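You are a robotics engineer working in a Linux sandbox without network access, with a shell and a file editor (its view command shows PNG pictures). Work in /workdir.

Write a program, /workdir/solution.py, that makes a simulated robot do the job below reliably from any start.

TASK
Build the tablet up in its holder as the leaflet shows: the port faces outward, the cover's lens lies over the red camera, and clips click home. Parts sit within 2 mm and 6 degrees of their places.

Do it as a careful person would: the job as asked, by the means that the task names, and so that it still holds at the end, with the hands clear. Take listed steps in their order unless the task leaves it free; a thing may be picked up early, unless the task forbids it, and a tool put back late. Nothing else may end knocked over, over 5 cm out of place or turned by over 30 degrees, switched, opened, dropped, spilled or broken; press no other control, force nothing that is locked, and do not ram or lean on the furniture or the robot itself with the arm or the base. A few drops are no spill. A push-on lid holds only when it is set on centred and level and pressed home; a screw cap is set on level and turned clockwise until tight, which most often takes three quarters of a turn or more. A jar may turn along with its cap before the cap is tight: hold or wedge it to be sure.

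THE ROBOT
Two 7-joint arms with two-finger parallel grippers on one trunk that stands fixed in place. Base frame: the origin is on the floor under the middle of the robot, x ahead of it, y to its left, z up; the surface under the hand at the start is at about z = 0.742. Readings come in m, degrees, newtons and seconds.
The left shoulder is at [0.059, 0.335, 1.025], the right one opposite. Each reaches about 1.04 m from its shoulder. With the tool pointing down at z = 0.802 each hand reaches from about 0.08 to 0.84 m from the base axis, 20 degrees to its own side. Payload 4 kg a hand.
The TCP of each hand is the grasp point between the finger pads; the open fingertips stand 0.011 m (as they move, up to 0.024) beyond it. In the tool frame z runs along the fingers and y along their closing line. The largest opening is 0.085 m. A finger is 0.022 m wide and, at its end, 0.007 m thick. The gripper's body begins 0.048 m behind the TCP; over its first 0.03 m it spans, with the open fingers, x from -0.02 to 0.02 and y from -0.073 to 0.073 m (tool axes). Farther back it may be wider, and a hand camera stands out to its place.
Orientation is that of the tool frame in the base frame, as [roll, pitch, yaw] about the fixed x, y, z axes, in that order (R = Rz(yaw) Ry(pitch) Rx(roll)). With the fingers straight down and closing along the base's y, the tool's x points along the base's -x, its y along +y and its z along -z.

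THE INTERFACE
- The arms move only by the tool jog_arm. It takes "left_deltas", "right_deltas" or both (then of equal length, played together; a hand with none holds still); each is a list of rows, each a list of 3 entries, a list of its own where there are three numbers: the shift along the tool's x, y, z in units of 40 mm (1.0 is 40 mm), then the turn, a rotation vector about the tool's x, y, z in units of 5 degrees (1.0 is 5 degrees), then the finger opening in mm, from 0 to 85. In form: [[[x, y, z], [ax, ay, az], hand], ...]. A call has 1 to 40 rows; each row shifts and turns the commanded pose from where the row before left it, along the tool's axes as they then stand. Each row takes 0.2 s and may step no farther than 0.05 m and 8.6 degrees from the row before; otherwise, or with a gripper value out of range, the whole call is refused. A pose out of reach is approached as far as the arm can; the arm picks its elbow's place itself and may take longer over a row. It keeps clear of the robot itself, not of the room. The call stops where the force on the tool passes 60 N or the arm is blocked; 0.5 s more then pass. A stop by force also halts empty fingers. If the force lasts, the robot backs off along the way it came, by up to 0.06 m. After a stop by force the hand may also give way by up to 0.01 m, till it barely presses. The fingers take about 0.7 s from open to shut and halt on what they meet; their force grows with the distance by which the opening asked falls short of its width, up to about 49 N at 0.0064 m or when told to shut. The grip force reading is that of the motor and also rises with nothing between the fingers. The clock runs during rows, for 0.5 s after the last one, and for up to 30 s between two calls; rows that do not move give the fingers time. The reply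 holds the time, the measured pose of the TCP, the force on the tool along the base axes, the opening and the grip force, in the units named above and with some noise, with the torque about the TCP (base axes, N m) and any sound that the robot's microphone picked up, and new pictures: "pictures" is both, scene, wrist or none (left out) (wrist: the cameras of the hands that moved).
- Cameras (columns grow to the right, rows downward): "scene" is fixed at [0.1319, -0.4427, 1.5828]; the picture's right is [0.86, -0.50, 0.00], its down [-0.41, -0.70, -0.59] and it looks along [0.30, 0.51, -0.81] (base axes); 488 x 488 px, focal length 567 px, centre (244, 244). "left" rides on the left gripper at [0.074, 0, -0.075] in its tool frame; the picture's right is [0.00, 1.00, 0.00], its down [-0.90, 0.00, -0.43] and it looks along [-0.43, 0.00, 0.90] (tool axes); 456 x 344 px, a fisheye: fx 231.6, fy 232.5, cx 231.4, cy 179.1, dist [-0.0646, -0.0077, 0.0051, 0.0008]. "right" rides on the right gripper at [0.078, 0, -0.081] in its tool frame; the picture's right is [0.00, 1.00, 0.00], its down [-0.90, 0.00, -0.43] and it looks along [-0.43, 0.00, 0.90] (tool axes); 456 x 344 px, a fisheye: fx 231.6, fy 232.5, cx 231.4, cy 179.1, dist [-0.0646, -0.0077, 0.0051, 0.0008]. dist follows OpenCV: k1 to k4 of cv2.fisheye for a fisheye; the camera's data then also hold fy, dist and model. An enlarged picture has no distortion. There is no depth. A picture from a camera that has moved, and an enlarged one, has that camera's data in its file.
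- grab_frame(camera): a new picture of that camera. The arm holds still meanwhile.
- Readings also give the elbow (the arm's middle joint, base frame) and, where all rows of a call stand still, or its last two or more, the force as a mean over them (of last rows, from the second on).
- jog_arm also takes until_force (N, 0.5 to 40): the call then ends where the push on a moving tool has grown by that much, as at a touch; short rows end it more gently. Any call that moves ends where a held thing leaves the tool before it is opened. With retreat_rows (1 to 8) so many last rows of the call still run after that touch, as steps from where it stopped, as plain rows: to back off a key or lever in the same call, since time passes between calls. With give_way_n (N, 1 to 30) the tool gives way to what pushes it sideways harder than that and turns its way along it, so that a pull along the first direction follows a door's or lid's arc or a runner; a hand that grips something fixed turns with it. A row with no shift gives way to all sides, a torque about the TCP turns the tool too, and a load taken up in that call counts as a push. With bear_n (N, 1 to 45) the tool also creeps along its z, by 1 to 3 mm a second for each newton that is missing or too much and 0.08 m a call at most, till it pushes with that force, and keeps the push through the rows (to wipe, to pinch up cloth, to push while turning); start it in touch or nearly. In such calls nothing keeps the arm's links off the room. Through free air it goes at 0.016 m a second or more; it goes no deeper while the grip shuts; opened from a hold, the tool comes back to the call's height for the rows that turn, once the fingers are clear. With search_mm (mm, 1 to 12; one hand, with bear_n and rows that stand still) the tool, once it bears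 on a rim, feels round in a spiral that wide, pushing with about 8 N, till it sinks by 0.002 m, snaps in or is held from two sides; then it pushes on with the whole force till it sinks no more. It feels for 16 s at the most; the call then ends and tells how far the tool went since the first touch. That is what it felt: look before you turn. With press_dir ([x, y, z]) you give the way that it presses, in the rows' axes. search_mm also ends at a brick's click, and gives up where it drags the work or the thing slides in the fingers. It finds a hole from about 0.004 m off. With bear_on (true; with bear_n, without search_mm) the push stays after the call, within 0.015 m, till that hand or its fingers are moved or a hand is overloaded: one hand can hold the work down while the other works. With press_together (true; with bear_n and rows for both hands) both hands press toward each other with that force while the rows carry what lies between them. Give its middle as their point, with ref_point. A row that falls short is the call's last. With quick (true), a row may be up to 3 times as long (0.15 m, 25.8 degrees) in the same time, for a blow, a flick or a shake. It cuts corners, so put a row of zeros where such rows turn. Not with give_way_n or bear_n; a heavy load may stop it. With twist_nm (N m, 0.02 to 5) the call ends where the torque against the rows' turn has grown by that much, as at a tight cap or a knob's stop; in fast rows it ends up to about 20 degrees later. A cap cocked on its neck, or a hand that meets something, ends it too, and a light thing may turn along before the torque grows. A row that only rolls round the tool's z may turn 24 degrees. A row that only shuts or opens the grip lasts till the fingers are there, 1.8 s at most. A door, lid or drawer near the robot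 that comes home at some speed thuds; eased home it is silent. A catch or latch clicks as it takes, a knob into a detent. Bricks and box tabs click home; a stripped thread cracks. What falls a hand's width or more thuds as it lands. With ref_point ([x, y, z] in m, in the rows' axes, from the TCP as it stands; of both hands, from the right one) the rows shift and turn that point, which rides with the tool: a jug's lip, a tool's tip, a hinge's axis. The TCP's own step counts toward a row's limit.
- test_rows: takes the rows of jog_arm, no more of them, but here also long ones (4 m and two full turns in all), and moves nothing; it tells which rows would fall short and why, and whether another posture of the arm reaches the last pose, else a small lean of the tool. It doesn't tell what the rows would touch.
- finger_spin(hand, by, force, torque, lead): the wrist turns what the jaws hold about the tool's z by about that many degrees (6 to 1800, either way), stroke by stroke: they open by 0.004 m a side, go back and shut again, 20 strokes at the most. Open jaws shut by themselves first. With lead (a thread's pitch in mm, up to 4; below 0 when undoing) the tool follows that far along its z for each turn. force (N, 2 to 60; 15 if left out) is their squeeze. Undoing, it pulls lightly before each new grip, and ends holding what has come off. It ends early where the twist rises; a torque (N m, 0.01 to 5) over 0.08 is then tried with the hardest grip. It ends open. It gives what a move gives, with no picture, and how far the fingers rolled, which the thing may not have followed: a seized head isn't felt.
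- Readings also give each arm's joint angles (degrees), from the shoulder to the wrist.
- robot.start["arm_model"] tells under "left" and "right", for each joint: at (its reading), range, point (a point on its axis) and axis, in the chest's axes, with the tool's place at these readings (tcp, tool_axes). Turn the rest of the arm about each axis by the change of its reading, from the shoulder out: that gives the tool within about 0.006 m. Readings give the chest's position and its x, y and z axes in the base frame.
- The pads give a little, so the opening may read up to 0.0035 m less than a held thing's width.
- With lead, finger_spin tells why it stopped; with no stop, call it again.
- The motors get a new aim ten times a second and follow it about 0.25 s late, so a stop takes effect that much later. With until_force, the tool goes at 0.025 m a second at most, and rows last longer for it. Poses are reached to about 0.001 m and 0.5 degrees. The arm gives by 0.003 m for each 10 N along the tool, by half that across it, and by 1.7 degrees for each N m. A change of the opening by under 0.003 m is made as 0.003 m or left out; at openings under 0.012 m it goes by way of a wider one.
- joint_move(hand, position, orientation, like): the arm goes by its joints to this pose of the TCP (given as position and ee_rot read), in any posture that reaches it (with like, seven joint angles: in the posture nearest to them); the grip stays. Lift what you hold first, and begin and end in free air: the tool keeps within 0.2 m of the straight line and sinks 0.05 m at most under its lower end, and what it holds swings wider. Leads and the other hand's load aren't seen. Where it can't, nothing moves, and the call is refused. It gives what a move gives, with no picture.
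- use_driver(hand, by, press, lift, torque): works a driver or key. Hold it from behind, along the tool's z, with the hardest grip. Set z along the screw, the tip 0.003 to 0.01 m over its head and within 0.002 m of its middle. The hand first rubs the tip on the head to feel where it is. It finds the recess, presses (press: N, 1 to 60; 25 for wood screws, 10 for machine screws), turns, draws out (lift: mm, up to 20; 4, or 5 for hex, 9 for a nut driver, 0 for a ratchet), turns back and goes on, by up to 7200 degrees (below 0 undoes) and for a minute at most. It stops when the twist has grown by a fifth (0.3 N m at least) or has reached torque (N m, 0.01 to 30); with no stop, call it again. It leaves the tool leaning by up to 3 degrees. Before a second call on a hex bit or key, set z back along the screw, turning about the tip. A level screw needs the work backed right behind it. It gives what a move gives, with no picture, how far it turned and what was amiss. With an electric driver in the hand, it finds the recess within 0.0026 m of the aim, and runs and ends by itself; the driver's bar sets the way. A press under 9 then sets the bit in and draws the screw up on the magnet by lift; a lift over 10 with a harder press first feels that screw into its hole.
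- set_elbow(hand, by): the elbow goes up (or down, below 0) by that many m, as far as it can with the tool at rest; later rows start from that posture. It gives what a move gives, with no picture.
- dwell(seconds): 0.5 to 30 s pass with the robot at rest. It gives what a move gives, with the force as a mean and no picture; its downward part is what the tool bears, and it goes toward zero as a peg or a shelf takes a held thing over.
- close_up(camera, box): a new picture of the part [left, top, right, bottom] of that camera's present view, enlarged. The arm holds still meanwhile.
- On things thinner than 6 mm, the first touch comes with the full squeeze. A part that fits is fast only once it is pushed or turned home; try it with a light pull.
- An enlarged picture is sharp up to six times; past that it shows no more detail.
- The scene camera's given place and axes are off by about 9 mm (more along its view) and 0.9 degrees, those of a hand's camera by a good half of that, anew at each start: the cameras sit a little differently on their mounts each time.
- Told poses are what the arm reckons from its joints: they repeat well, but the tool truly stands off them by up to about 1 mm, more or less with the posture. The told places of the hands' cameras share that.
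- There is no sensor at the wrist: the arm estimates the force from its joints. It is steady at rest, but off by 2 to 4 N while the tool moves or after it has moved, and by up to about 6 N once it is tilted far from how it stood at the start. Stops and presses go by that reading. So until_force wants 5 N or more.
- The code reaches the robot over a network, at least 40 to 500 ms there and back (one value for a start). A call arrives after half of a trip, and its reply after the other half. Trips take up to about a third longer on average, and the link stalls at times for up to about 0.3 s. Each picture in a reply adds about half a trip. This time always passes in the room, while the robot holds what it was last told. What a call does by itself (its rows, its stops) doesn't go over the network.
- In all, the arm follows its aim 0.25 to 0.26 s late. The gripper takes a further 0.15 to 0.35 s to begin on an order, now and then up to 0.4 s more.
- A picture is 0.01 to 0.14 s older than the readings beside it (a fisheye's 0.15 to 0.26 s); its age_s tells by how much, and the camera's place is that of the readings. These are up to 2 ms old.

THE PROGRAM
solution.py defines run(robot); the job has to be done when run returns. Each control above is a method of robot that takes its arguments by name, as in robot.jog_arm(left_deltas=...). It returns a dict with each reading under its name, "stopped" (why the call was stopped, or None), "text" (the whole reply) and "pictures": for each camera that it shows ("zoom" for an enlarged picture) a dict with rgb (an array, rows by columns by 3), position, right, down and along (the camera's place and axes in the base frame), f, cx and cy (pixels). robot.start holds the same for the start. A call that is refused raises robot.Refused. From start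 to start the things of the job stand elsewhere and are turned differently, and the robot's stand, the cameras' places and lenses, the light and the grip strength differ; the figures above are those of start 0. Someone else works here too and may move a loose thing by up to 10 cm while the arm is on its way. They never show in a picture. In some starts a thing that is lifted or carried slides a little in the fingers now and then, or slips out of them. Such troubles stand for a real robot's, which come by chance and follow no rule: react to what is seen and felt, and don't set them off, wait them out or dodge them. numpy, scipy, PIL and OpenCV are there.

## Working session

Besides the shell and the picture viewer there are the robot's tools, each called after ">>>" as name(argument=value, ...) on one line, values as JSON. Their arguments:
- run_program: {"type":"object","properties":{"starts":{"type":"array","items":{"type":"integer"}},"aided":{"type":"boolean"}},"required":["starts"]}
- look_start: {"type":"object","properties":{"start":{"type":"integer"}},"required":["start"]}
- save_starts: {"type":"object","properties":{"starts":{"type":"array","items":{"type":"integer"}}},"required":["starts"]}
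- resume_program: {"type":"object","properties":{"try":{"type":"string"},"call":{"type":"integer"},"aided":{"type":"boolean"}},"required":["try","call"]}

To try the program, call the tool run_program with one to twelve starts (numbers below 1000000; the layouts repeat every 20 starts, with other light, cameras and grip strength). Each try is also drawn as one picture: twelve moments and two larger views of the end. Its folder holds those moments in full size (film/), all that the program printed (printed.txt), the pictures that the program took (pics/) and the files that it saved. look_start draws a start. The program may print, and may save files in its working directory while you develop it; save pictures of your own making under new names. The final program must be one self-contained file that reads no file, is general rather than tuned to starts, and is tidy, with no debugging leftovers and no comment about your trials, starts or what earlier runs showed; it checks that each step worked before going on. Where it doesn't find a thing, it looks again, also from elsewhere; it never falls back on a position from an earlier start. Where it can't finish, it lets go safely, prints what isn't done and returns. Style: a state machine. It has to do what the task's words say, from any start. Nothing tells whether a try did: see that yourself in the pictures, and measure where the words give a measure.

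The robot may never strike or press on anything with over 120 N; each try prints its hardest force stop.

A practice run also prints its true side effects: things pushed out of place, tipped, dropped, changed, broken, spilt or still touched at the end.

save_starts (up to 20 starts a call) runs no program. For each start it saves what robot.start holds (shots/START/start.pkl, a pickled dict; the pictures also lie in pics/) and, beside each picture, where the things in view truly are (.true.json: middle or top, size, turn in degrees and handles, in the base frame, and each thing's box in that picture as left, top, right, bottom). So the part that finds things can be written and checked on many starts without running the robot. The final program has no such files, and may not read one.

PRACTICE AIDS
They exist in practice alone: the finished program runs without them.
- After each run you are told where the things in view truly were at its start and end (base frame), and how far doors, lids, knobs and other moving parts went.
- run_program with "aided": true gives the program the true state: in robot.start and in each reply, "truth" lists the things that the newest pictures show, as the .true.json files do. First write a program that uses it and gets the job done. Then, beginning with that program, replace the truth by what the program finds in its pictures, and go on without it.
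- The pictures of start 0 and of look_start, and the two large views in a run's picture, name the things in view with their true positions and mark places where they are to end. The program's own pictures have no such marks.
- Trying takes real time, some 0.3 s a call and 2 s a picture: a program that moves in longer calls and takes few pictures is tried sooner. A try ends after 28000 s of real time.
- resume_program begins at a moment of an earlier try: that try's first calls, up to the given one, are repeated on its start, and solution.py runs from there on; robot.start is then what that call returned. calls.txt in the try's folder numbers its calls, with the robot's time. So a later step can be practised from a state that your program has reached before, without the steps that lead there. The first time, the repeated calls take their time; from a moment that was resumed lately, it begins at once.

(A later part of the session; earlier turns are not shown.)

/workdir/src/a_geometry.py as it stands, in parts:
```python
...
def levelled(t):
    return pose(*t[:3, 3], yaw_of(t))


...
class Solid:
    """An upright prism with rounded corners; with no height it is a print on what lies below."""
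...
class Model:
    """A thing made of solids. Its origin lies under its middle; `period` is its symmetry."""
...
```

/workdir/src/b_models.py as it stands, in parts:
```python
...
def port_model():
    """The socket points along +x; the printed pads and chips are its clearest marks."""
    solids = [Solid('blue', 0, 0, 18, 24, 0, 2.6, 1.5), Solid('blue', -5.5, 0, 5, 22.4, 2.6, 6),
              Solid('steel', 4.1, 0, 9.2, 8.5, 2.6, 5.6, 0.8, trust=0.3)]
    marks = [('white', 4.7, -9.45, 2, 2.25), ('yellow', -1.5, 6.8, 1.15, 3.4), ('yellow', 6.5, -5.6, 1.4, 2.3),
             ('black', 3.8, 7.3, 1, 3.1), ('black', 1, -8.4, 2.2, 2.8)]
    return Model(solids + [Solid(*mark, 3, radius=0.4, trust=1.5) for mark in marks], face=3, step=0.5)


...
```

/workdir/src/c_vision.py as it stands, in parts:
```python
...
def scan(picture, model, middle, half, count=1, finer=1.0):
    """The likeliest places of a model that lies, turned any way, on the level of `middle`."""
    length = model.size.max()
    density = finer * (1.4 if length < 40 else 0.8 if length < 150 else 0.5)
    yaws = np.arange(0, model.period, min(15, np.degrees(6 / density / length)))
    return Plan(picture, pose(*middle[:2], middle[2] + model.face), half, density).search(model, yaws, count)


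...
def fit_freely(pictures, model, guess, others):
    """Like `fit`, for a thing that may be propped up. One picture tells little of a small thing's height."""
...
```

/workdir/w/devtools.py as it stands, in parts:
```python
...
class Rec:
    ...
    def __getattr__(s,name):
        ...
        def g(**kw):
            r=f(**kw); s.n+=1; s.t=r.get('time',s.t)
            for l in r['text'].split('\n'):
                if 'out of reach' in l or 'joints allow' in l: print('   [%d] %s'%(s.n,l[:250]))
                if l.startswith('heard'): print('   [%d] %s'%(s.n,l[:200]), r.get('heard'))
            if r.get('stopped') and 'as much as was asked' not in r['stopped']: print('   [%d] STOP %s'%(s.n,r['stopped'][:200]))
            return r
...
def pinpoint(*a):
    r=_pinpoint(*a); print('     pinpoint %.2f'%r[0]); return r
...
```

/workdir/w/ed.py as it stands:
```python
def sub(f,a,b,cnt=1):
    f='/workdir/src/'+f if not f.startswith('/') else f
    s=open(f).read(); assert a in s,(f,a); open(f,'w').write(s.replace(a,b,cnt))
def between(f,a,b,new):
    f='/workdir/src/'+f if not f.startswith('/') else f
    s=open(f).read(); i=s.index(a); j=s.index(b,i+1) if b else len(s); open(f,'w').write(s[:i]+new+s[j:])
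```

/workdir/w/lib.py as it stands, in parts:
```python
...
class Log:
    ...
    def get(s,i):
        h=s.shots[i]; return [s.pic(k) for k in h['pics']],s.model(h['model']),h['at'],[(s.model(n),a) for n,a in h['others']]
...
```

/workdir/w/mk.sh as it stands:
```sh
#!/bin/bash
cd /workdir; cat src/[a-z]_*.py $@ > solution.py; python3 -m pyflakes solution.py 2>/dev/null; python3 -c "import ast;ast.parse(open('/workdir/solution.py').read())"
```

View /workdir/start0/pics/000_scene.png

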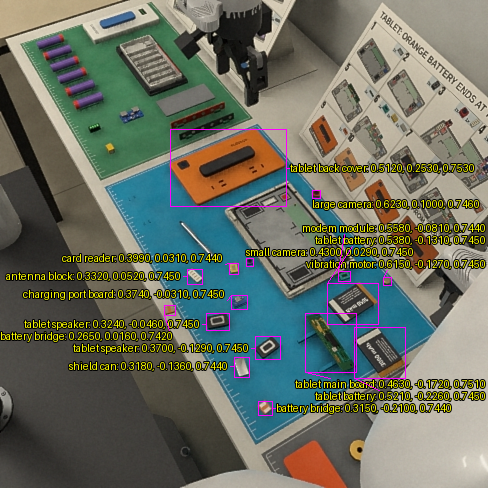

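```bash
cd /workdir && cat w/t4.py; ls runs; ls runs/015*; head -c 3000 w/truth.txt
```

```text
from lib import *
L=Log('015_start3'); ims=[]
for i,h in enumerate(L.shots):
    if h['model']!='PORT': continue
    P,m,at,o=L.get(i); tag=h['tag'].split()[0]
    if tag in ('FIND','CHECK'):
        z=742.1 if at[0,3]<500 else 753.9
        sc,a=scan(P[0],m,(*at[:2,3],z),30,finer=1.5)[0]; sc,a=pinpoint(P[0],m,a); b,q=fit_freely(P,m,a,o); last=b
    elif tag=='APPROACH': a=last; sc=0; b,q=fit_freely(P,m,a,o)
    else:
        sc,a=pinpoint(P[0],m,levelled(h['start'])); b,q=fit_freely(P,m,a,o)
    print(i,tag,round(sc,2),round(q,2),b[:3,3],round(yaw_of(b),1),round(tilt_of(b),1),untwist(inverse(a)@b))
    ims.append(label(cv2.resize(overlay(P[-1],m,b,o),(456,456),interpolation=cv2.INTER_AREA),str(i)))
save('a.png',tile(ims[:12],4))
002_start0
003_start0
004_start18
005_start18
006_start0
007_start3
008_start3
009_start3
010_start3
011_start4
012_start4
013_start4
014_start3
015_start3
015_start4
016_start4
runs/015_start3:
calls.txt
film
film.png
log.pkl
pics
printed.txt
solution.py

runs/015_start4:
calls.txt
film
film.png
log.pkl
pics
printed.txt
solution.py
--- 0
tablet speaker [0.37, -0.129, 0.745] [0.022, 0.036, 0.007] 97.0 0 [0.742, 0.749] {}
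tablet speaker [0.324, -0.046, 0.745] [0.022, 0.036, 0.007] 72.0 0 [0.742, 0.749] {}
antenna block [0.332, 0.052, 0.745] [0.012, 0.028, 0.006] 13.0 0 [0.742, 0.748] {}
vibration motor [0.615, -0.127, 0.745] [0.013, 0.013, 0.006] 15.0 0 [0.742, 0.748] {}
charging port board [0.374, -0.031, 0.745] [0.018, 0.024, 0.006] 85.0 0 [0.742, 0.748] {}
large camera [0.623, 0.1, 0.746] [0.015, 0.015, 0.008] 139.0 0 [0.742, 0.75] {}
small camera [0.43, 0.029, 0.745] [0.011, 0.011, 0.007] 71.0 0 [0.742, 0.749] {}
tablet main board [0.463, -0.172, 0.751] [0.11, 0.03, 0.004] -92.0 24 [0.742, 0.76] {}
tablet battery [0.538, -0.131, 0.745] [0.048, 0.074, 0.006] -86.0 0 [0.742, 0.748] {}
tablet battery [0.521, -0.226, 0.745] [0.048, 0.074, 0.006] 179.0 0 [0.742, 0.748] {}
battery bridge [0.265, 0.016, 0.742] [0.014, 0.017, 0.004] 77.0 0 [0.74, 0.744] {}
battery bridge [0.315, -0.21, 0.744] [0.014, 0.017, 0.004] -173.0 0 [0.742, 0.746] {}
shield can [0.318, -0.136, 0.744] [0.03, 0.017, 0.005] 77.0 0 [0.742, 0.746] {}
card reader [0.399, 0.031, 0.744] [0.018, 0.013, 0.005] -109.0 0 [0.742, 0.747] {}
modem module [0.558, -0.081, 0.744] [0.018, 0.013, 0.005] 171.0 0 [0.742, 0.747] {}
tablet back cover [0.512, 0.253, 0.753] [0.205, 0.125, 0.022] 0.0 0 [0.742, 0.763] {}
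--- 1
tablet speaker [0.339, 0.08, 0.745] [0.022, 0.036, 0.007] -26.0 0 [0.742, 0.749] {}
tablet speaker [0.357, -0.138, 0.745] [0.022, 0.036, 0.007] -96.0 0 [0.742, 0.749] {}
antenna block [0.258, 0.065, 0.743] [0.012, 0.028, 0.006] 3.0 0 [0.74, 0.746] {}
vibration motor [0.429, -0.091, 0.745] [0.013, 0.013, 0.006] -129.0 0 [0.742, 0.748] {}
charging port board [0.357, -0.063, 0.745] [0.018, 0.024, 0.006] -171.0 0 [0.742, 0.748] {}
large camera [0.284, -0.169, 0.746] [0.015, 0.015, 0.008] -65.0 0 [0.742, 0.75] {}
small camera [0.606, 0.006, 0.745] [0.011, 0.011, 0.007] 67.0 0 [0.742, 0.749] {}
tablet main board [0.519, -0.26, 0.748] [0.11, 0.03, 0.004] -63.0 3 [0.742, 0.753] {}
tablet battery [0.463, -0.207, 0.745] [0.048, 0.074, 0.006] -74.0 0 [0.742, 0.748] {}
tablet battery [0.338, -0.267, 0.745] [0.048, 0.074, 0.006] 167.0 0 [0.742, 0.748] {}
battery bridge [0.399, -0.347, 0.744] [0.014, 0.017, 0.004] -121.0 0 [0.742, 0.746] {}
battery bridge [0.601, -0.278, 0.744] [0.014, 0.017, 0.004] 80.0 0 [0.742, 0.746] {}
shield can [0.67, -0.373, 0.742] [0.03, 0.017, 0.005] -72.0 0 [0.74, 0.744] {}
card reader [0.415, -0.271, 0.744] [0.018, 0.013, 0.005] -146.0 0 [0.742, 0.747] {}
modem module [0.586, -0.194, 0.744] [0.018, 0.013, 0.005] 120.0 0 [0.742, 0.747] {}
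tablet back cover [0.5, 0.142, 0.753] [0.205, 0.125, 0.022] 4.0 0 [0.742, 0.763] {}
--- 2
tablet speaker [0.477, -0.206, 0.745] [0.022, 0.036, 0.007] 156.0 0 [0.742, 0.749] {}
tablet speaker [0.372, 0.28, 0.745] [0.022, 0.036, 0.007] 149.0 9 [0.74, 0.75] {}
antenna block [0.723, 0.085, 0.745] [0.012, 0.028, 0.006] 107.0 0 [0.742, 0.748] {}
vibration motor [0.499,
```

```bash
cd /workdir/w && cat > t5.py <<'EOF'
from lib import *
L=Log('015_start3')
def pm(w,h,tr):
    solids = [Solid('blue', 0, 0, w, h, 0, 2.6, 1.5,trust=tr), Solid('blue', -5.5, 0, 5, 22.4, 2.6, 6,trust=tr),
              Solid('steel', 4.1, 0, 9.2, 8.5, 2.6, 5.6, 0.8, trust=0.3)]
    marks = [('white', 4.7, -9.45, 2, 2.25), ('yellow', -1.5, 6.8, 1.15, 3.4), ('yellow', 6.5, -5.6, 1.4, 2.3),
             ('black', 3.8, 7.3, 1, 3.1), ('black', 1, -8.4, 2.2, 2.8)]
    return Model(solids + [Solid(*mark, 3, radius=0.4, trust=1.5) for mark in marks], face=3, step=0.5)
for w,h,tr in ((18,24,1),(17.7,23.7,1),(17.4,23.4,1),(18.3,24.3,1),(18,24,0.5)):
  m=pm(w,h,tr); out=[]
  for i,s in enumerate(L.shots):
    if s['model']!='PORT': continue
    P,_,at,o=L.get(i); tag=s['tag'].split()[0]
    if tag in ('FIND','CHECK'):
        z=742.1 if at[0,3]<500 else 753.9
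        sc,a=scan(P[0],m,(*at[:2,3],z),30,finer=1.5)[0]; sc,a=pinpoint(P[0],m,a); b,q=fit_freely(P,m,a,o); last=b
    elif tag=='APPROACH': a=last; sc=0; b,q=fit_freely(P,m,a,o)
    else:
        sc,a=pinpoint(P[0],m,levelled(s['start'])); b,q=fit_freely(P,m,a,o)
    out.append('%s %.2f'%(tag[0],q))
  print(w,h,tr,out)
EOF
python3 t5.py; cd ..; w/mk.sh w/devtools.py
```

```text
18 24 1 ['F 0.56', 'A 0.60', 'F 0.59', 'A 0.78', 'F 0.57', 'A 0.59', 'S 0.92', 'S 0.92', 'C 0.79', 'F 0.68', 'A 0.75', 'S 0.78', 'S 0.69', 'S 0.71', 'C 0.69', 'F 0.75', 'A 0.66', 'F 0.65', 'A 0.63', 'A 0.73', 'F 0.65', 'A 0.73', 'S 0.87', 'S 0.87', 'F 0.82', 'A 0.59', 'F 0.64', 'A 0.67', 'S 0.92', 'S 0.92', 'S 0.54', 'C 0.67', 'F 0.66', 'A 0.80', 'F 0.70', 'F 0.70']
17.7 23.7 1 ['F 0.83', 'A 0.86', 'F 0.80', 'A 0.80', 'F 0.63', 'A 0.79', 'S 0.76', 'S 0.77', 'C 0.70', 'F 0.52', 'A 0.66', 'S 0.82', 'S 0.69', 'S 0.72', 'C 0.72', 'F 0.65', 'A 0.64', 'F 0.63', 'A 0.60', 'A 0.65', 'F 0.93', 'A 0.70', 'S 0.87', 'S 0.87', 'F 0.88', 'A 0.57', 'F 0.92', 'A 0.68', 'S 0.90', 'S 0.90', 'S 0.53', 'C 0.71', 'F 0.71', 'A 0.72', 'F 0.62', 'F 0.69']
17.4 23.4 1 ['F 0.86', 'A 0.76', 'F 0.84', 'A 0.77', 'F 0.85', 'A 0.73', 'S 0.73', 'S 0.72', 'C 0.68', 'F 0.67', 'A 0.69', 'S 0.90', 'S 0.68', 'S 0.68', 'C 0.69', 'F 0.71', 'A 0.65', 'F 0.67', 'A 0.70', 'A 0.67', 'F 0.82', 'A 0.70', 'S 0.85', 'S 0.85', 'F 0.87', 'A 0.59', 'F 0.86', 'A 0.71', 'S 0.87', 'S 0.86', 'S 0.59', 'C 0.75', 'F 0.77', 'A 0.66', 'F 0.68', 'F 0.71']
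18.3 24.3 1 ['F 0.46', 'A 0.58', 'F 0.47', 'A 0.62', 'F 0.52', 'A 0.59', 'S 0.86', 'S 0.87', 'C 0.84', 'F 0.76', 'A 0.77', 'S 0.77', 'S 0.70', 'S 0.70', 'C 0.69', 'F 0.63', 'A 0.63', 'F 0.71', 'A 0.75', 'A 0.70', 'F 0.54', 'A 0.48', 'S 0.87', 'S 0.87', 'F 0.64', 'A 0.60', 'F 0.58', 'A 0.58', 'S 0.91', 'S 0.91', 'S 0.56', 'C 0.81', 'F 0.78', 'A 0.78', 'F 0.79', 'F 0.81']
18 24 0.5 ['F 0.61', 'A 0.75', 'F 0.63', 'A 0.62', 'F 0.61', 'A 0.80', 'S 0.82', 'S 0.83', 'C 0.80', 'F 0.66', 'A 0.73', 'S 0.83', 'S 0.68', 'S 0.70', 'C 0.77', 'F 0.80', 'A 0.66', 'F 0.65', 'A 0.64', 'A 0.65', 'F 0.72', 'A 0.67', 'S 0.83', 'S 0.83', 'F 0.79', 'A 0.61', 'F 0.70', 'A 0.68', 'S 0.91', 'S 0.91', 'S 0.44', 'C 0.68', 'F 0.69', 'A 0.80', 'F 0.70', 'F 0.68']
```

```bash
cd /workdir && python3 - <<'EOF'
import sys; sys.path.insert(0,'w')
from ed import *
sub('b_models.py',"Solid('blue', 0, 0, 18, 24, 0, 2.6, 1.5)","Solid('blue', 0, 0, 17.5, 23.5, 0, 2.6, 1.5)")
EOF
w/mk.sh w/devtools.py
```

```text
(no output)
```

>>> run_program(starts=[3,4], aided=true)

```text
start 3: the program ran to its end; ended at 788 s after 380 calls; force stops 0; side effects: none; picture: runs/017_start3/film.png
truly, at the start (base frame, m): tablet speaker middle [0.375, -0.083, 0.745], turned -110.0 degrees; tablet speaker middle [0.587, 0.178, 0.745], turned -89.0 degrees; antenna block middle [0.292, 0.172, 0.745], turned 11.0 degrees; vibration motor middle [0.374, -0.149, 0.745], turned -88.0 degrees; charging port board middle [0.42, 0.061, 0.745], turned 128.0 degrees; large camera middle [0.351, 0.001, 0.746], turned 147.0 degrees; small camera middle [0.451, -0.092, 0.745], turned -142.0 degrees; tablet main board middle [0.44, -0.175, 0.751], turned -90.0 degrees; tablet battery middle [0.593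, -0.127, 0.745], turned 162.0 degrees; tablet battery middle [0.688, -0.23, 0.743], turned -96.0 degrees; battery bridge middle [0.337, -0.24, 0.744], turned -164.0 degrees; battery bridge middle [0.302, -0.013, 0.744], turned 42.0 degrees; shield can middle [0.392, -0.197, 0.744], turned 147.0 degrees; card reader middle [0.493, -0.095, 0.744], turned 13.0 degrees; modem module middle [0.262, -0.056, 0.742], turned -10.0 degrees; tablet back cover middle [0.444, 0.229, 0.753], turned 4.0 degrees
truly, at the end (base frame, m): tablet speaker middle [0.49, -0.04, 0.757], turned -90.0 degrees; tablet speaker middle [0.49, 0.122, 0.757], turned -90.0 degrees; antenna block middle [0.53, 0.124, 0.757], turned -89.0 degrees; vibration motor middle [0.374, -0.149, 0.745], turned -88.0 degrees; charging port board middle [0.385, 0.029, 0.745], turned -88.0 degrees; large camera middle [0.563, 0.119, 0.758], turned 180.0 degrees; small camera middle [0.565, -0.024, 0.757], turned -90.0 degrees; tablet main board middle [0.44, -0.175, 0.751], turned -90.0 degrees; tablet battery middle [0.593, -0.127, 0.745], turned 162.0 degrees; tablet battery middle [0.688, -0.23, 0.743], turned -96.0 degrees; battery bridge middle [0.337, -0.24, 0.744], turned -164.0 degrees; battery bridge middle [0.302, -0.013, 0.744], turned 42.0 degrees; shield can middle [0.392, -0.197, 0.744], turned 147.0 degrees; card reader middle [0.493, -0.095, 0.744], turned 13.0 degrees; modem module middle [0.262, -0.056, 0.742], turned -10.0 degrees; tablet back cover middle [0.444, 0.229, 0.753], turned 4.0 degrees
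00.0, -360.0]
   [360] left joints allow a turn about the tool's z of: [100.0, -360.0]
     feel 766.1 tips 742.1 rel [1.18 0.58 8.19] [3.7, 1.5, 2.7]
   [361] left joints allow a turn about the tool's z of: [100.0, -360.0]
     fingers 21.5 -> 21.2, 0 N [1.2, -0.1, -0.8]
   [362] left joints allow a turn about the tool's z of: [100.0, -360.0]
FIND port board [call 362, 751 s, cpu 75]
   [363] left joints allow a turn about the tool's z of: [190.0, -290.0]
     pinpoint 0.54
     #74 fit_freely PORT q=0.93 [385.07  29.77 741.88] yaw -87.7 tilt 2.0 d [-0.11 -0.19 -0.01 -1.71  0.98  0.62]
APPROACH port board [call 364, 756 s, cpu 76]
   [365] left joints allow a turn about the tool's z of: [100.0, -360.0]
     #75 fit_freely PORT q=0.68 [384.91  29.72 742.43] yaw -87.7 tilt 6.0 d [ 0.03 -0.17  0.55 -4.01  0.74  0.08]
PICK port board [call 366, 761 s, cpu 76]
     grip left hand [382.73  29.54 765.45] yaw 2 rel [-0.6  -4.47 22.67  3.12 -5.86 90.  ] w 18.0 room 0.4 bite 2.5 False cost 2.05 expo 0
   [367] left joints allow a turn about the tool's z of: [100.0, -360.0]
   [368] left joints allow a turn about the tool's z of: [100.0, -360.0]
   [369] left joints allow a turn about the tool's z of: [100.0, -360.0]
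   [370] left joints allow a turn about the tool's z of: [100.0, -360.0]
     feel 765.8 tips 742.0 rel [ 0.57 -0.34  6.98] [1.4, 2.7, 3.8]
   [371] left joints allow a turn about the tool's z of: [100.0, -360.0]
   [372] left joints allow a turn about the tool's z of: [100.0, -360.0]
     fingers 13.0 -> 18.0, 32 N [1.9, 2.6, 2.8]
   [373] left joints allow a turn about the tool's z of: [100.0, -360.0]
SET_ASIDE port board [call 373, 773 s, cpu 76]
   [374] left joints allow a turn about the tool's z of: [100.0, -360.0]
   [375] left joints allow a turn about the tool's z of: [100.0, -360.0]
   [376] left joints allow a turn about the tool's z of: [100.0, -360.0]
     feel 767.0 tips 743.0 rel [-0.23 -0.38  7.96] [0.0, 0.5, 3.7]
   [377] left joints allow a turn about the tool's z of: [100.0, -360.0]
     fingers 21.5 -> 21.6, 0 N [0.4, -0.9, 0.8]
   [378] left joints allow a turn about the tool's z of: [100.0, -360.0]
FINISH port board [call 378, 783 s, cpu 76]
   [379] left joints allow a turn about the tool's z of: [100.0, -360.0]
   [380] left joints allow a turn about the tool's z of: [90.0, -330.0]
Not done: port board, vibration motor, main board, modem, card reader, shield can, left battery, right battery, left bridge, right bridge, cover, pen

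start 4: the program ran to its end; ended at 348 s after 175 calls; force stops 0; side effects: none; picture: runs/017_start4/film.png
truly, at the start (base frame, m): tablet speaker middle [0.412, 0.198, 0.745], turned -68.0 degrees; tablet speaker middle [0.342, 0.217, 0.745], turned 142.0 degrees; antenna block middle [0.263, 0.348, 0.743], turned -152.0 degrees; vibration motor middle [0.364, 0.032, 0.745], turned -162.0 degrees; charging port board middle [0.462, -0.054, 0.745], turned -94.0 degrees; large camera middle [0.373, -0.001, 0.746], turned -4.0 degrees; small camera middle [0.305, 0.086, 0.745], turned -113.0 degrees; tablet main board middle [0.393, -0.095, 0.744], turned -90.0 degrees; tablet battery middle [0.324, -0.081, 0.745], turned -1.0 degrees; tablet battery middle [0.54, -0.061, 0.745], turned 95.0 degrees; battery bridge middle [0.265, -0.002, 0.742], turned -109.0 degrees; battery bridge middle [0.423, 0.098, 0.744], turned 140.0 degrees; shield can middle [0.356, 0.149, 0.744], turned -161.0 degrees; card reader middle [0.611, 0.176, 0.744], turned 73.0 degrees; modem module middle [0.284, -0.184, 0.744], turned -151.0 degrees; tablet back cover middle [0.512, 0.303, 0.753], turned 0.0 degrees
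truly, at the end (base frame, m): tablet speaker middle [0.49, 0.009, 0.757], turned -90.0 degrees; tablet speaker middle [0.49, 0.17, 0.757], turned 90.0 degrees; antenna block middle [0.263, 0.348, 0.743], turned -152.0 degrees; vibration motor middle [0.364, 0.032, 0.745], turned -162.0 degrees; charging port board middle [0.462, -0.054, 0.745], turned -94.0 degrees; large camera middle [0.562, 0.167, 0.758], turned 0.0 degrees; small camera middle [0.305, 0.086, 0.745], turned -113.0 degrees; tablet main board middle [0.393, -0.095, 0.744], turned -90.0 degrees; tablet battery middle [0.324, -0.081, 0.745], turned -1.0 degrees; tablet battery middle [0.541, -0.12, 0.745], turned 90.0 degrees; battery bridge middle [0.265, -0.002, 0.742], turned -109.0 degrees; battery bridge middle [0.423, 0.098, 0.744], turned 140.0 degrees; shield can middle [0.356, 0.149, 0.744], turned -161.0 degrees; card reader middle [0.611, 0.176, 0.744], turned 73.0 degrees; modem module middle [0.284, -0.184, 0.744], turned -151.0 degrees; tablet back cover middle [0.512, 0.303, 0.753], turned 0.0 degrees
.0]
   [161] left joints allow a turn about the tool's z of: [20.0, -330.0]
FIND antenna [call 161, 328 s, cpu 53]
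   [162] left joints allow a turn about the tool's z of: [120.0, -360.0]
     pinpoint 0.65
     #45 fit_freely ANTENNA q=0.59 [262.99 348.65 741.94] yaw 28.7 tilt 1.5 d [ 0.65  0.08 -0.04  0.21 -1.48 -0.34]
APPROACH antenna [call 163, 331 s, cpu 53]
antenna, approach: there is no room for the fingers
RECOVER antenna [call 163, 331 s, cpu 54]
FIND antenna [call 163, 331 s, cpu 54]
   [164] left joints allow a turn about the tool's z of: [120.0, -360.0]
     pinpoint 0.66
     #46 fit_freely ANTENNA q=0.61 [263.03 348.61 741.94] yaw 28.7 tilt 1.5 d [ 0.41 -0.12 -0.05  0.16 -1.46 -0.33]
APPROACH antenna [call 165, 334 s, cpu 54]
antenna, approach: there is no room for the fingers
RECOVER antenna [call 165, 334 s, cpu 54]
FIND antenna [call 165, 334 s, cpu 54]
   [166] left joints allow a turn about the tool's z of: [120.0, -360.0]
     pinpoint 0.66
     #47 fit_freely ANTENNA q=0.62 [263.11 348.43 741.93] yaw 28.6 tilt 1.3 d [ 0.38 -0.01 -0.05 -0.03 -1.29 -0.39]
APPROACH antenna [call 167, 336 s, cpu 55]
antenna, approach: there is no room for the fingers
RECOVER antenna [call 167, 336 s, cpu 55]
FIND antenna [call 167, 336 s, cpu 55]
   [168] left joints allow a turn about the tool's z of: [120.0, -360.0]
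     pinpoint 0.68
     #48 fit_freely ANTENNA q=0.61 [263.03 348.37 741.94] yaw 28.6 tilt 1.2 d [ 0.54 -0.08 -0.05 -0.05 -1.24 -0.38]
APPROACH antenna [call 169, 338 s, cpu 55]
antenna, approach: there is no room for the fingers
RECOVER antenna [call 169, 338 s, cpu 56]
   [170] left joints allow a turn about the tool's z of: [120.0, -320.0]
   [171] left joints allow a turn about the tool's z of: [20.0, -330.0]
FIND antenna [call 171, 341 s, cpu 56]
   [172] left joints allow a turn about the tool's z of: [130.0, -360.0]
     pinpoint 0.67
     #49 fit_freely ANTENNA q=0.59 [262.73 348.79 741.94] yaw 28.6 tilt 1.3 d [ 0.38  0.11 -0.05  0.19 -1.33 -0.41]
APPROACH antenna [call 173, 344 s, cpu 56]
antenna, approach: there is no room for the fingers
RECOVER antenna [call 173, 344 s, cpu 56]
FINISH antenna [call 173, 344 s, cpu 56]
   [174] left joints allow a turn about the tool's z of: [120.0, -320.0]
   [175] left joints allow a turn about the tool's z of: [20.0, -330.0]
Not done: antenna, small camera, port board, vibration motor, main board, modem, card reader, shield can, left battery, right battery, left bridge, right bridge, cover, pen
```

```bash
cd /workdir && sed -i "s/if 'out of reach' in l or 'joints allow' in l:/if 'out of reach' in l:/" w/devtools.py && grep -v "joints allow" runs/017_start3/printed.txt | cut -c1-200 | head -230
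```

```text
SET_UP left speaker [call 0, 0 s, cpu 0]
     #0 fit TABLET q=0.79 [515.42  40.   753.53] yaw -90.4 tilt 0.3 d [ 0.06 -0.05  0.73  0.06 -0.26  0.14]
     #1 fit TABLET q=0.86 [515.91  40.26 753.03] yaw -90.3 tilt 0.1 d [-0.26  0.49 -0.27 -0.06 -0.11  0.04]
     #2 fit TABLET q=0.82 [515.81  40.94 753.83] yaw -90.3 tilt 0.3 d [-0.22 -0.17  0.56 -0.09  0.24  0.01]
     #3 fit TABLET q=0.86 [514.36  41.65 753.97] yaw -90.1 tilt 0.1 d [-0.2  -0.17  0.58 -0.04 -0.08  0.01]
     #4 fit TABLET q=0.77 [513.89  41.3  751.85] yaw -90.1 tilt 0.1 d [-0.18  1.8  -1.68  0.04  0.06  0.07]
     #5 fit TABLET q=0.91 [518.62  39.91 753.38] yaw -90.2 tilt 0.1 d [-0.37  0.22  0.53 -0.14 -0.04 -0.01]
     #6 fit TABLET q=0.88 [519.81  39.49 753.53] yaw -90.1 tilt 0.1 d [ 0.32 -0.18  0.71 -0.1  -0.04  0.02]
     #7 fit TABLET q=0.88 [519.75  39.87 752.91] yaw -90.2 tilt 0.3 d [-0.17 -0.19  0.17 -0.29 -0.18 -0.03]
     feel 777.6 tips 753.7 rel [ 1.11 -0.19 15.61] [1.5, 0.2, 3.5]
     #8 fit TABLET q=0.86 [517.47  45.58 748.31] yaw -89.9 tilt 0.3 d [ 0.82 -0.38  1.12 -0.17  0.25  0.27]
     #9 fit TABLET q=0.82 [516.99  44.47 753.76] yaw -89.8 tilt 0.3 d [ 0.09  0.41  0.8  -0.27  0.18  0.04]
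     #10 fit TABLET q=0.84 [517.31  44.44 753.42] yaw -90.1 tilt 0.3 d [-0.15  0.08  0.44 -0.16 -0.21  0.01]
     #11 fit TABLET q=0.76 [517.86  44.53 752.29] yaw -90.1 tilt 0.0 d [ 0.01  0.25 -0.67  0.    0.01  0.03]
     #12 fit TABLET q=0.90 [524.93  38.96 753.53] yaw -90.1 tilt 0.1 d [ 0.58  0.58  0.47 -0.06  0.02  0.02]
     #13 fit TABLET q=0.87 [520.2   39.37 753.29] yaw -90.1 tilt 0.1 d [ 0.44  0.02  0.57 -0.03  0.07 -0.01]
     #14 fit TABLET q=0.87 [520.13  39.74 753.  ] yaw -90.1 tilt 0.3 d [-0.02 -0.04  0.2  -0.22 -0.13  0.  ]
     feel 777.5 tips 753.6 rel [ 0.08 -0.15 15.33] [1.3, -1.1, 1.7]
left [519.9   39.73 753.69] -90.14938765506415 [-1.29  3.75  1.04 -0.03  0.16 -0.11] [0.83 0.82 0.88]
right [520.16  39.71 753.6 ] -90.08673060424064 [-4.82  3.18 -4.04 -0.38 -0.28  0.11] [0.8  0.8  0.84]
CHOOSE left speaker [call 60, 154 s, cpu 30]
     leads [(587.0, 177.0, 742.0, 89), (376.0, -84.0, 742.0, 68), (286.0, -334.0, 742.0, 0), (286.0, -382.0, 742.0, 0), (286.0, -354.0, 742.0, 0)]
FIND left speaker [call 60, 154 s, cpu 35]
     pinpoint 0.86
     #15 fit_freely SPEAKER q=0.99 [586.49 177.27 741.92] yaw 91.2 tilt 0.7 d [0.13 0.18 0.02 0.71 0.05 0.3 ]
APPROACH left speaker [call 62, 163 s, cpu 36]
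     #16 fit_freely SPEAKER q=0.99 [586.5  177.34 742.18] yaw 91.3 tilt 0.4 d [ 0.07 -0.01  0.26 -0.29 -0.05  0.03]
PICK left speaker [call 64, 168 s, cpu 37]
     grip left hand [586.5  177.34 768.28] yaw 1 rel [ 0.   0.  26.1  0.   0.  90. ] w 22.0 room 2.2 bite 3.3 True cost -0.98 expo 0
     feel 767.6 tips 744.0 rel [ 0.1  -0.34  7.85] [-1.7, 1.4, 2.6]
     fingers 17.0 -> 22.0, 32 N [-0.1, 1.5, 1.5]
CARRY left speaker [call 70, 179 s, cpu 37]
SEAT left speaker [call 71, 182 s, cpu 37]
     #17 fit SPEAKER q=0.96 [490.57 119.47 765.25] yaw -90.6 tilt 0.1 d [ 0.9  -0.05 -0.16 -0.17 -0.13 -0.53]
     #18 fit built q=0.68 [519.62  39.48 753.68] yaw -90.2 tilt 0.0 d [ 0.24 -0.27 -0.01  0.   -0.   -0.01]
     feel 780.6 tips 756.7 rel [ 0.39 -0.27  6.24] [-1.0, -1.0, 2.2]
     fingers 25.5 -> 25.9, 0 N [0.0, -0.6, 0.7]
CHECK left speaker [call 77, 191 s, cpu 37]
     pinpoint 0.86
     #19 fit_freely SPEAKER q=1.00 [490.21 121.02 753.71] yaw 89.9 tilt 0.3 d [-0.04  0.14  0.02 -0.3  -0.03 -1.05]
     #20 fit built q=0.81 [519.52  39.98 753.65] yaw -90.2 tilt 0.0 d [-0.26 -0.38 -0.04  0.01 -0.01 -0.04]
     offset left speaker [   0.06    0.43    0.09   -0.08    0.47 -179.92]
PRESS left speaker [call 79, 193 s, cpu 38]
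     feel 784.7 tips 760.8 rel [0.29 0.2  6.13] [-0.7, -0.5, 3.0]
CHOOSE left speaker [call 83, 202 s, cpu 38]
FIND right speaker [call 83, 202 s, cpu 38]
     pinpoint 0.84
     #21 fit_freely SPEAKER q=1.00 [374.8  -82.89 741.89] yaw 70.1 tilt 1.0 d [ 0.04  0.23  0.    1.   -0.08 -0.36]
APPROACH right speaker [call 85, 205 s, cpu 39]
     #22 fit_freely SPEAKER q=0.94 [374.8  -83.15 741.87] yaw 70.1 tilt 0.3 d [-0.25 -0.09 -0.02 -0.88  0.33  0.04]
PICK right speaker [call 87, 209 s, cpu 39]
     grip left hand [374.8  -83.15 767.97] yaw -20 rel [ 0.   0.  26.1  0.   0.  90. ] w 22.0 room 2.2 bite 3.3 True cost -0.89 expo 0
     feel 765.6 tips 742.1 rel [-0.3  -0.75  6.16] [0.5, 1.1, 2.9]
     fingers 17.0 -> 22.0, 29 N [1.5, -0.3, 0.4]
CARRY right speaker [call 93, 221 s, cpu 39]
SEAT right speaker [call 94, 223 s, cpu 39]
     #23 fit SPEAKER q=0.97 [489.56 -42.13 765.42] yaw -90.7 tilt 0.3 d [ 0.94 -0.22 -0.08 -0.16 -0.02 -0.5 ]
     #24 fit built q=0.74 [519.85  40.03 753.68] yaw -90.1 tilt 0.0 d [-0.3  -0.05 -0.01  0.01  0.    0.  ]
     feel 780.4 tips 756.5 rel [ 0.14 -0.06  6.47] [-0.7, 0.9, 1.8]
     fingers 25.5 -> 25.9, 0 N [-0.6, 0.7, -0.8]
CHECK right speaker [call 100, 232 s, cpu 40]
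     pinpoint 0.89
     #25 fit_freely SPEAKER q=0.78 [490.14 -40.91 753.71] yaw 89.9 tilt 0.4 d [-0.19  0.03  0.02 -0.37 -0.04 -1.08]
     #26 fit built q=0.83 [520.22  39.98 753.65] yaw -90.2 tilt 0.0 d [-0.26  0.32 -0.04  0.01  0.01 -0.01]
     offset right speaker [  -0.02    0.15    0.09   -0.04    0.57 -179.97]
PRESS right speaker [call 102, 235 s, cpu 40]
     feel 784.6 tips 760.7 rel [ 0.61 -0.5   6.03] [0.4, 0.6, 1.8]
CHOOSE right speaker [call 106, 244 s, cpu 40]
     leads [(351.0, 1.0, 742.0, 60)]
FIND large camera [call 106, 244 s, cpu 42]
     pinpoint 0.78
     #27 fit_freely LARGE_CAMERA q=1.00 [350.42   0.34 741.91] yaw 57.3 tilt 1.2 d [ 0.2   0.16  0.02 -0.26 -1.19  0.25]
APPROACH large camera [call 108, 248 s, cpu 42]
     #28 fit_freely LARGE_CAMERA q=0.95 [350.27   0.13 741.51] yaw 57.3 tilt 0.2 d [-0.27  0.01 -0.39  0.32  0.96  0.01]
PICK large camera [call 110, 252 s, cpu 43]
     grip left hand [350.27   0.13 766.83] yaw -33 rel [ 0.    0.   25.32  0.    0.   90.  ] w 15.0 room 1.2 bite 3.7 True cost -1.17 expo 0
     feel 766.1 tips 742.2 rel [-0.07 -0.63  6.62] [0.0, 0.9, 2.7]
     fingers 10.0 -> 14.8, 28 N [0.6, 1.5, -0.4]
CARRY large camera [call 116, 263 s, cpu 43]
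SEAT large camera [call 117, 267 s, cpu 43]
     #29 fit LARGE_CAMERA q=0.90 [562.38 116.06 765.26] yaw -90.4 tilt 0.4 d [ 1.53  0.25 -0.07 -0.37 -0.03 -0.19]
     #30 fit built q=0.84 [519.83  40.17 753.67] yaw -90.1 tilt 0.0 d [-0.44 -0.07 -0.02 -0.   -0.02  0.02]
     feel 780.5 tips 756.4 rel [ 0.05 -0.32  7.73] [0.9, 0.3, 2.5]
     #31 fit LARGE_CAMERA q=0.92 [562.1  118.01 762.15] yaw -90.0 tilt 0.2 d [ 0.02  0.05 -0.04  0.07 -0.1  -0.07]
     #32 fit built q=0.82 [519.8   40.15 753.63] yaw -90.1 tilt 0.0 d [-0.43 -0.1  -0.06 -0.01 -0.03  0.06]
     feel 780.5 tips 756.4 rel [ 0.35 -0.62  7.74] [1.3, 1.8, 3.7]
     #33 fit LARGE_CAMERA q=0.92 [561.92 117.9  762.3 ] yaw -90.2 tilt 0.2 d [ 0.01  0.04 -0.04  0.1  -0.09 -0.19]
     #34 fit built q=0.81 [519.74  40.16 753.63] yaw -90.1 tilt 0.0 d [-0.43 -0.16 -0.06 -0.01 -0.03  0.06]
     feel 780.6 tips 756.5 rel [0.42 0.   7.81] [-0.9, 0.0, 4.3]
     fingers 18.5 -> 18.7, 0 N [0.1, 0.6, 1.5]
CHECK large camera [call 133, 288 s, cpu 44]
     pinpoint 0.84
     #35 fit_freely LARGE_CAMERA q=0.90 [562.45 118.32 753.69] yaw -0.2 tilt 2.3 d [ 0.13  0.23  0.    1.99 -1.18 -0.18]
     #36 fit built q=0.83 [519.82  40.23 753.65] yaw -90.2 tilt 0.0 d [-0.5  -0.08 -0.04 -0.01 -0.01 -0.03]
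     offset large camera [-0.23  0.39  0.06  2.5   0.64 89.99]
PRESS large camera [call 135, 291 s, cpu 44]
     feel 785.5 tips 761.6 rel [ 0.1  -0.42  5.93] [-1.1, 0.7, 4.1]
CHOOSE large camera [call 139, 299 s, cpu 44]
     leads [(292.0, 171.0, 742.0, 9), (391.0, -199.0, 742.0, 52), (750.0, -111.0, 742.0, 0), (501.0, -259.0, 742.0, 87), (486.0, -259.0, 742.0, 87)]
FIND antenna [call 139, 299 s, cpu 47]
     pinpoint 0.78
     #37 fit_freely ANTENNA q=1.00 [292.16 171.88 741.82] yaw 10.9 tilt 0.2 d [ 0.02 -0.02 -0.07 -0.19 -0.11 -0.68]
APPROACH antenna [call 141, 306 s, cpu 48]
     #38 fit_freely ANTENNA q=0.53 [292.42 171.99 741.25] yaw 11.1 tilt 3.7 d [ 0.27  0.05 -0.57  0.13  3.78  0.17]
PICK antenna [call 143, 310 s, cpu 48]
     grip left hand [292.42 171.99 767.6 ] yaw 101 rel [ 0.    0.   26.35  0.    0.   90.  ] w 12.0 room 2.2 bite 2.3 True cost -1.10 expo 0
     feel 766.0 tips 742.0 rel [-0.32 -0.59  6.69] [-1.0, 0.5, 6.4]
     fingers 7.0 -> 12.1, 29 N [-0.4, 0.6, 2.6]
CARRY antenna [call 149, 321 s, cpu 48]
SEAT antenna [call 150, 326 s, cpu 48]
     #39 fit ANTENNA q=0.96 [530.39 122.27 765.61] yaw -90.8 tilt 0.2 d [ 0.69 -0.04 -0.1  -0.11 -0.02 -1.02]
     #40 fit built q=0.84 [519.63  40.25 753.64] yaw -90.2 tilt 0.0 d [-0.52 -0.26 -0.06 -0.01 -0.02 -0.07]
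     feel 780.4 tips 756.3 rel [-0.16 -0.53  6.52] [-0.3, 0.1, 4.1]
     fingers 15.5 -> 16.0, 0 N [0.9, -0.5, 0.5]
CHECK antenna [call 156, 335 s, cpu 49]
     pinpoint 0.90
     #41 fit_freely ANTENNA q=1.00 [529.56 123.45 753.65] yaw 90.6 tilt 0.6 d [ 0.05  0.09 -0.04  0.57 -0.14  0.18]
     #42 fit built q=0.89 [519.76  40.2  753.68] yaw -90.2 tilt 0.0 d [-0.48 -0.14 -0.01 -0.   -0.01 -0.01]
     offset antenna [  -0.28   -0.42   -0.02   -0.22   -0.89 -179.28]
PRESS antenna [call 158, 337 s, cpu 49]
     feel 783.7 tips 759.8 rel [ 0.39 -0.1   6.13] [0.7, 1.0, 3.3]
CHOOSE antenna [call 162, 345 s, cpu 49]
     leads [(451.0, -93.0, 742.0, 45), (350.0, -1.0, 742.0, 45), (453.0, -300.0, 742.0, 60), (597.0, -300.0, 742.0, 45), (453.0, -390.0, 742.0, 30)]
FIND small camera [call 162, 345 s, cpu 50]
     pinpoint 0.74
     #43 fit_freely SMALL_CAMERA q=1.00 [451.22 -91.87 741.88] yaw 38.3 tilt 1.3 d [ 0.21  0.1  -0.02  0.46 -1.19 -1.36]
APPROACH small camera [call 164, 350 s, cpu 51]
     #44 fit_freely SMALL_CAMERA q=0.84 [451.18 -91.8  741.39] yaw 38.9 tilt 3.7 d [ 0.01  0.08 -0.49  3.1   0.3   0.6 ]
PICK small camera [call 166, 354 s, cpu 52]
     grip left hand [451.18 -91.8  767.74] yaw 39 rel [  0.     0.    26.35   0.     0.   180.  ] w 11.0 room 2.2 bite 1.7 True cost -0.07 expo 0
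     feel 766.1 tips 742.0 rel [0.12 0.2  6.63] [0.2, 1.5, 4.9]
     fingers 6.0 -> 11.2, 30 N [0.8, 0.5, 0.2]
CARRY small camera [call 172, 366 s, cpu 52]
SEAT small camera [call 173, 370 s, cpu 52]
     #45 fit SMALL_CAMERA q=0.68 [566.4  -25.4  764.99] yaw -91.0 tilt 0.4 d [ 0.22  0.94 -0.04  0.34 -0.26 -0.84]
     #46 fit built q=0.51 [520.66  39.96 753.67] yaw -90.1 tilt 0.0 d [-0.24  0.77 -0.03  0.    0.01  0.08]
     feel 780.6 tips 756.4 rel [0.49 0.1  6.81] [-0.4, 1.2, 4.5]
     fingers 14.5 -> 14.8, 0 N [0.8, 0.0, 1.5]
CHECK small camera [call 179, 378 s, cpu 52]
     pinpoint 0.79
     #47 fit_freely SMALL_CAMERA q=0.83 [564.92 -24.76 753.69] yaw 0.2 tilt 0.6 d [-0.03 -0.12 -0.01 -0.15  0.6   0.16]
     #48 fit built q=0.78 [520.39  40.12 753.67] yaw -90.1 tilt 0.0 d [-0.39  0.49 -0.02 -0.    0.01  0.07]
     offset small camera [ 0.32 -0.38  0.02 -0.59  0.34 90.23]
PRESS small camera [call 181, 380 s, cpu 53]
     feel 784.9 tips 761.0 rel [-0.03 -0.11  6.33] [0.4, 1.4, 3.7]
CHOOSE small camera [call 185, 388 s, cpu 53]
     leads [(419.0, 60.0, 742.0, 125), (287.0, 175.0, 742.0, 10), (494.0, -98.0, 742.0, 104), (288.0, 165.0, 742.0, 10)]
FIND port board [call 185, 388 s, cpu 59]
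     pinpoint 0.50
     #49 fit_freely PORT q=0.89 [420.3   60.23 741.86] yaw 127.9 tilt 1.6 d [ 0.15  0.06 -0.03  1.01 -1.25  0.04]
APPROACH port board [call 187, 398 s, cpu 60]
     #50 fit_freely PORT q=0.80 [420.31  60.3  740.97] yaw 127.7 tilt 2.2 d [ 0.03 -0.06 -0.89 -3.07  1.88 -0.17]
PICK port board [call 189, 404 s, cpu 60]
     grip left hand [420.31  60.3  765.42] yaw 38 rel [  0.     0.    24.45  -0.    -0.   -90.  ] w 18.0 room 0.4 bite 1.1 False cost 3.32 expo 0
     feel 765.8 tips 742.0 rel [ 0.69 -0.3   7.01] [2.0, -2.1, 1.0]
     fingers 13.0 -> 18.0, 29 N [1.5, -0.9, -2.1]
SET_ASIDE port board [call 195, 414 s, cpu 60]
     feel 766.2 tips 742.2 rel [0.14 0.27 8.17] [0.0, 0.8, 2.9]
     fingers 21.5 -> 21.2, 0 N [1.4, 1.2, 0.8]
FIND port board [call 200, 424 s, cpu 61]
     pinpoint 0.49
     #51 fit_freely PORT q=0.81 [370.23  30.26 741.87] yaw 127.9 tilt 1.7 d [ 0.14 -0.08 -0.02  1.19 -1.17  0.03]
APPROACH port board [call 202, 429 s, cpu 61]
     #52 fit_freely PORT q=0.70 [370.1   30.41 740.75] yaw 127.9 tilt 5.2 d [ 0.18 -0.01 -1.12 -1.29 -4.07 -0.01]
     #53 fit_freely PORT q=0.74 [370.16  30.38 741.54] yaw 127.3 tilt 3.2 d [-0.06 -0.03  0.78 -0.05 -3.24 -0.53]
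PICK port board [call 206, 439 s, cpu 62]
     grip left hand [370.16  30.38 765.73] yaw 127 rel [ 0.    0.   24.19  0.    0.    0.  ] w 24.0 room 0.4 bite 1.1 True cost 0.92 expo 0
     feel 765.5 tips 742.1 rel [0.74 0.42 6.54] [1.5, 1.4, 4.2]
     fingers 19.0 -> 22.9, 23 N [1.2, 1.5, 4.1]
CARRY port board [call 212, 450 s, cpu 62]
SEAT port board [call 213, 455 s, cpu 62]
     #54 fit PORT q=0.85 [552.4  -45.14 766.52] yaw -88.4 tilt 1.2 d [-0.48 -1.21 -0.01 -0.17 -1.04  1.81]
     #55 fit built q=0.79 [519.92  40.46 753.7 ] yaw -90.2 tilt 0.0 d [-0.73  0.02  0.01  0.   -0.   -0.08]
port board, seat: it cannot be set in as it is held
RECOVER port board [call 214, 455 s, cpu 62]
SET_ASIDE port board [call 215, 456 s, cpu 62]
     feel 768.4 tips 744.5 rel [ 0.28 -0.53  8.6 ] [1.8, 0.1, 3.1]
     fingers 27.5 -> 28.1, 0 N [2.4, -0.8, 1.0]
FIND port board [call 220, 467 s, cpu 63]
     pinpoint 0.52
     #56 fit_freely PORT q=0.92 [386.24  29.49 741.87] yaw -90.0 tilt 1.5 d [-0.02 -0.04 -0.02 -1.29  0.76 -1.62]
APPROACH port board [call 222, 473 s, cpu 63]
     #57 fit_freely PORT q=0.73 [386.06  29.36 743.09] yaw -89.7 tilt 6.1 d [ 0.11 -0.2   1.21 -4.77  0.21  0.24]
PICK port board [call 224, 479 s, cpu 64]
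     grip left hand [386.38  29.31 766.15] yaw 0 rel [-0.34 -2.12 22.96  4.   -5.53 89.96] w 18.0 room 0.4 bite 2.3 False cost 2.02 expo 0
     feel 766.1 tips 742.3 rel [ 0.52 -0.21  6.58] [1.8, 0.1, 2.6]
     fingers 13.0 -> 18.0, 29 N [1.0, 0.4, 2.6]
SET_ASIDE port board [call 230, 490 s, cpu 64]
     feel 766.9 tips 742.9 rel [ 0.06 -0.24  8.29] [2.6, 1.2, 2.2]
     fingers 21.5 -> 21.6, 0 N [2.5, 0.9, -0.2]
FIND port board [call 235, 500 s, cpu 64]
     pinpoint 0.52
     #58 fit_freely PORT q=0.92 [385.34  29.31 741.87] yaw -89.9 tilt 1.5 d [-0.03 -0.2  -0.03 -1.12  1.06 -1.54]
APPROACH port board [call 237, 504 s, cpu 65]
     #59 fit_freely PORT q=0.76 [385.17  29.27 741.99] yaw -89.1 tilt 6.2 d [ 0.03 -0.17  0.12 -4.76 -3.11  0.63]
PICK port board [call 239, 509 s, cpu 65]
     grip left hand [382.99  29.35 764.92] yaw 1 rel [ 0.7  -4.52 22.58  6.23 -3.03 89.8 ] w 18.0 room 0.4 bite 2.5 False cost 2.04 expo 0
     feel 765.9 tips 742.0 rel [0.21 0.35 7.61] [1.3, 2.5, 2.8]
     fingers 13.0 -> 18.0, 29 N [1.7, 2.2, 0.5]
SET_ASIDE port board [call 246, 522 s, cpu 65]
     feel 766.0 tips 742.0 rel [0.31 0.78 6.5 ] [0.8, 0.8, 3.2]
     fingers 21.5 -> 21.2, 0 N [0.6, -0.7, -0.4]
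FIND port board [call 251, 531 s, cpu 66]
     pinpoint 0.53
     #60 fit_freely PORT q=0.93 [385.33  30.79 741.88] yaw -89.7 tilt 1.6 d [-0.02  0.02 -0.02 -1.35  0.8  -1.33]
APPROACH port board [call 253, 536 s, cpu 66]
     #61 fit_freely PORT q=0.81 [385.17  30.79 742.84] yaw -89.6 tilt 6.2 d [-0.01 -0.18  0.96 -4.64  0.98  0.1 ]
PICK port board [call 255, 541 s, cpu 67]
     grip left hand [382.99  30.68 765.8 ] yaw 1 rel [-0.61 -4.56 22.59  3.31 -6.1  90.  ] w 18.0 room 0.4 bite 2.6 False cost 2.04 expo 0
     feel 765.8 tips 742.0 rel [ 0.41 -0.28  6.63] [1.2, 1.0, 2.9]
     fingers 13.0 -> 18.0, 31 N [1.6, 1.3, 0.4]
SET_ASIDE port board [call 262, 553 s, cpu 67]
     feel 766.9 tips 742.9 rel [-0.03 -0.01  8.19] [1.6, 0.0, 2.6]
     fingers 21.5 -> 21.6, 0 N [2.0, -0.5, -0.8]
FIND port board [call 267, 562 s, cpu 67]
     pinpoint 0.54
     #62 fit_freely PORT q=0.89 [385.06  30.18 741.87] yaw -89.4 tilt 1.7 d [ 0.1  -0.15 -0.02 -1.34  1.01 -1.06]
APPROACH port board [call 269, 567 s, cpu 67]
     #63 fit_freely PORT q=0.73 [384.88  30.13 742.35] yaw -89.2 tilt 6.0 d [ 0.04 -0.19  0.47 -4.49  0.46  0.22]
PICK port board [call 271, 572 s, cpu 68]
     grip left hand [382.7   30.02 765.38] yaw 1 rel [-0.51 -4.51 22.68  3.42 -5.75 89.99] w 18.0 room 0.4 bite 2.5 False cost 2.04 expo 0
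     feel 766.0 tips 742.1 rel [-0.2  -0.72  7.25] [0.0, 0.3, 4.2]
     fingers 13.0 -> 18.0, 29 N [0.3, 0.4, 1.5]
SET_ASIDE port board [call 278, 585 s, cpu 68]
     feel 766.1 tips 742.1 rel [ 0.33 -0.17  6.96] [1.8, -0.2, 3.1]
     fingers 21.5 -> 21.2, 0 N [1.8, 0.5, -0.7]
FIND port board [call 283, 594 s, cpu 68]
     pinpoint 0.55
     #64 fit_freely PORT q=0.91 [385.26  28.39 741.92] yaw -89.0 tilt 2.0 d [ 0.01 -0.28  0.03 -1.4   1.37 -0.65]
APPROACH port board [call 285, 598 s, cpu 69]
```

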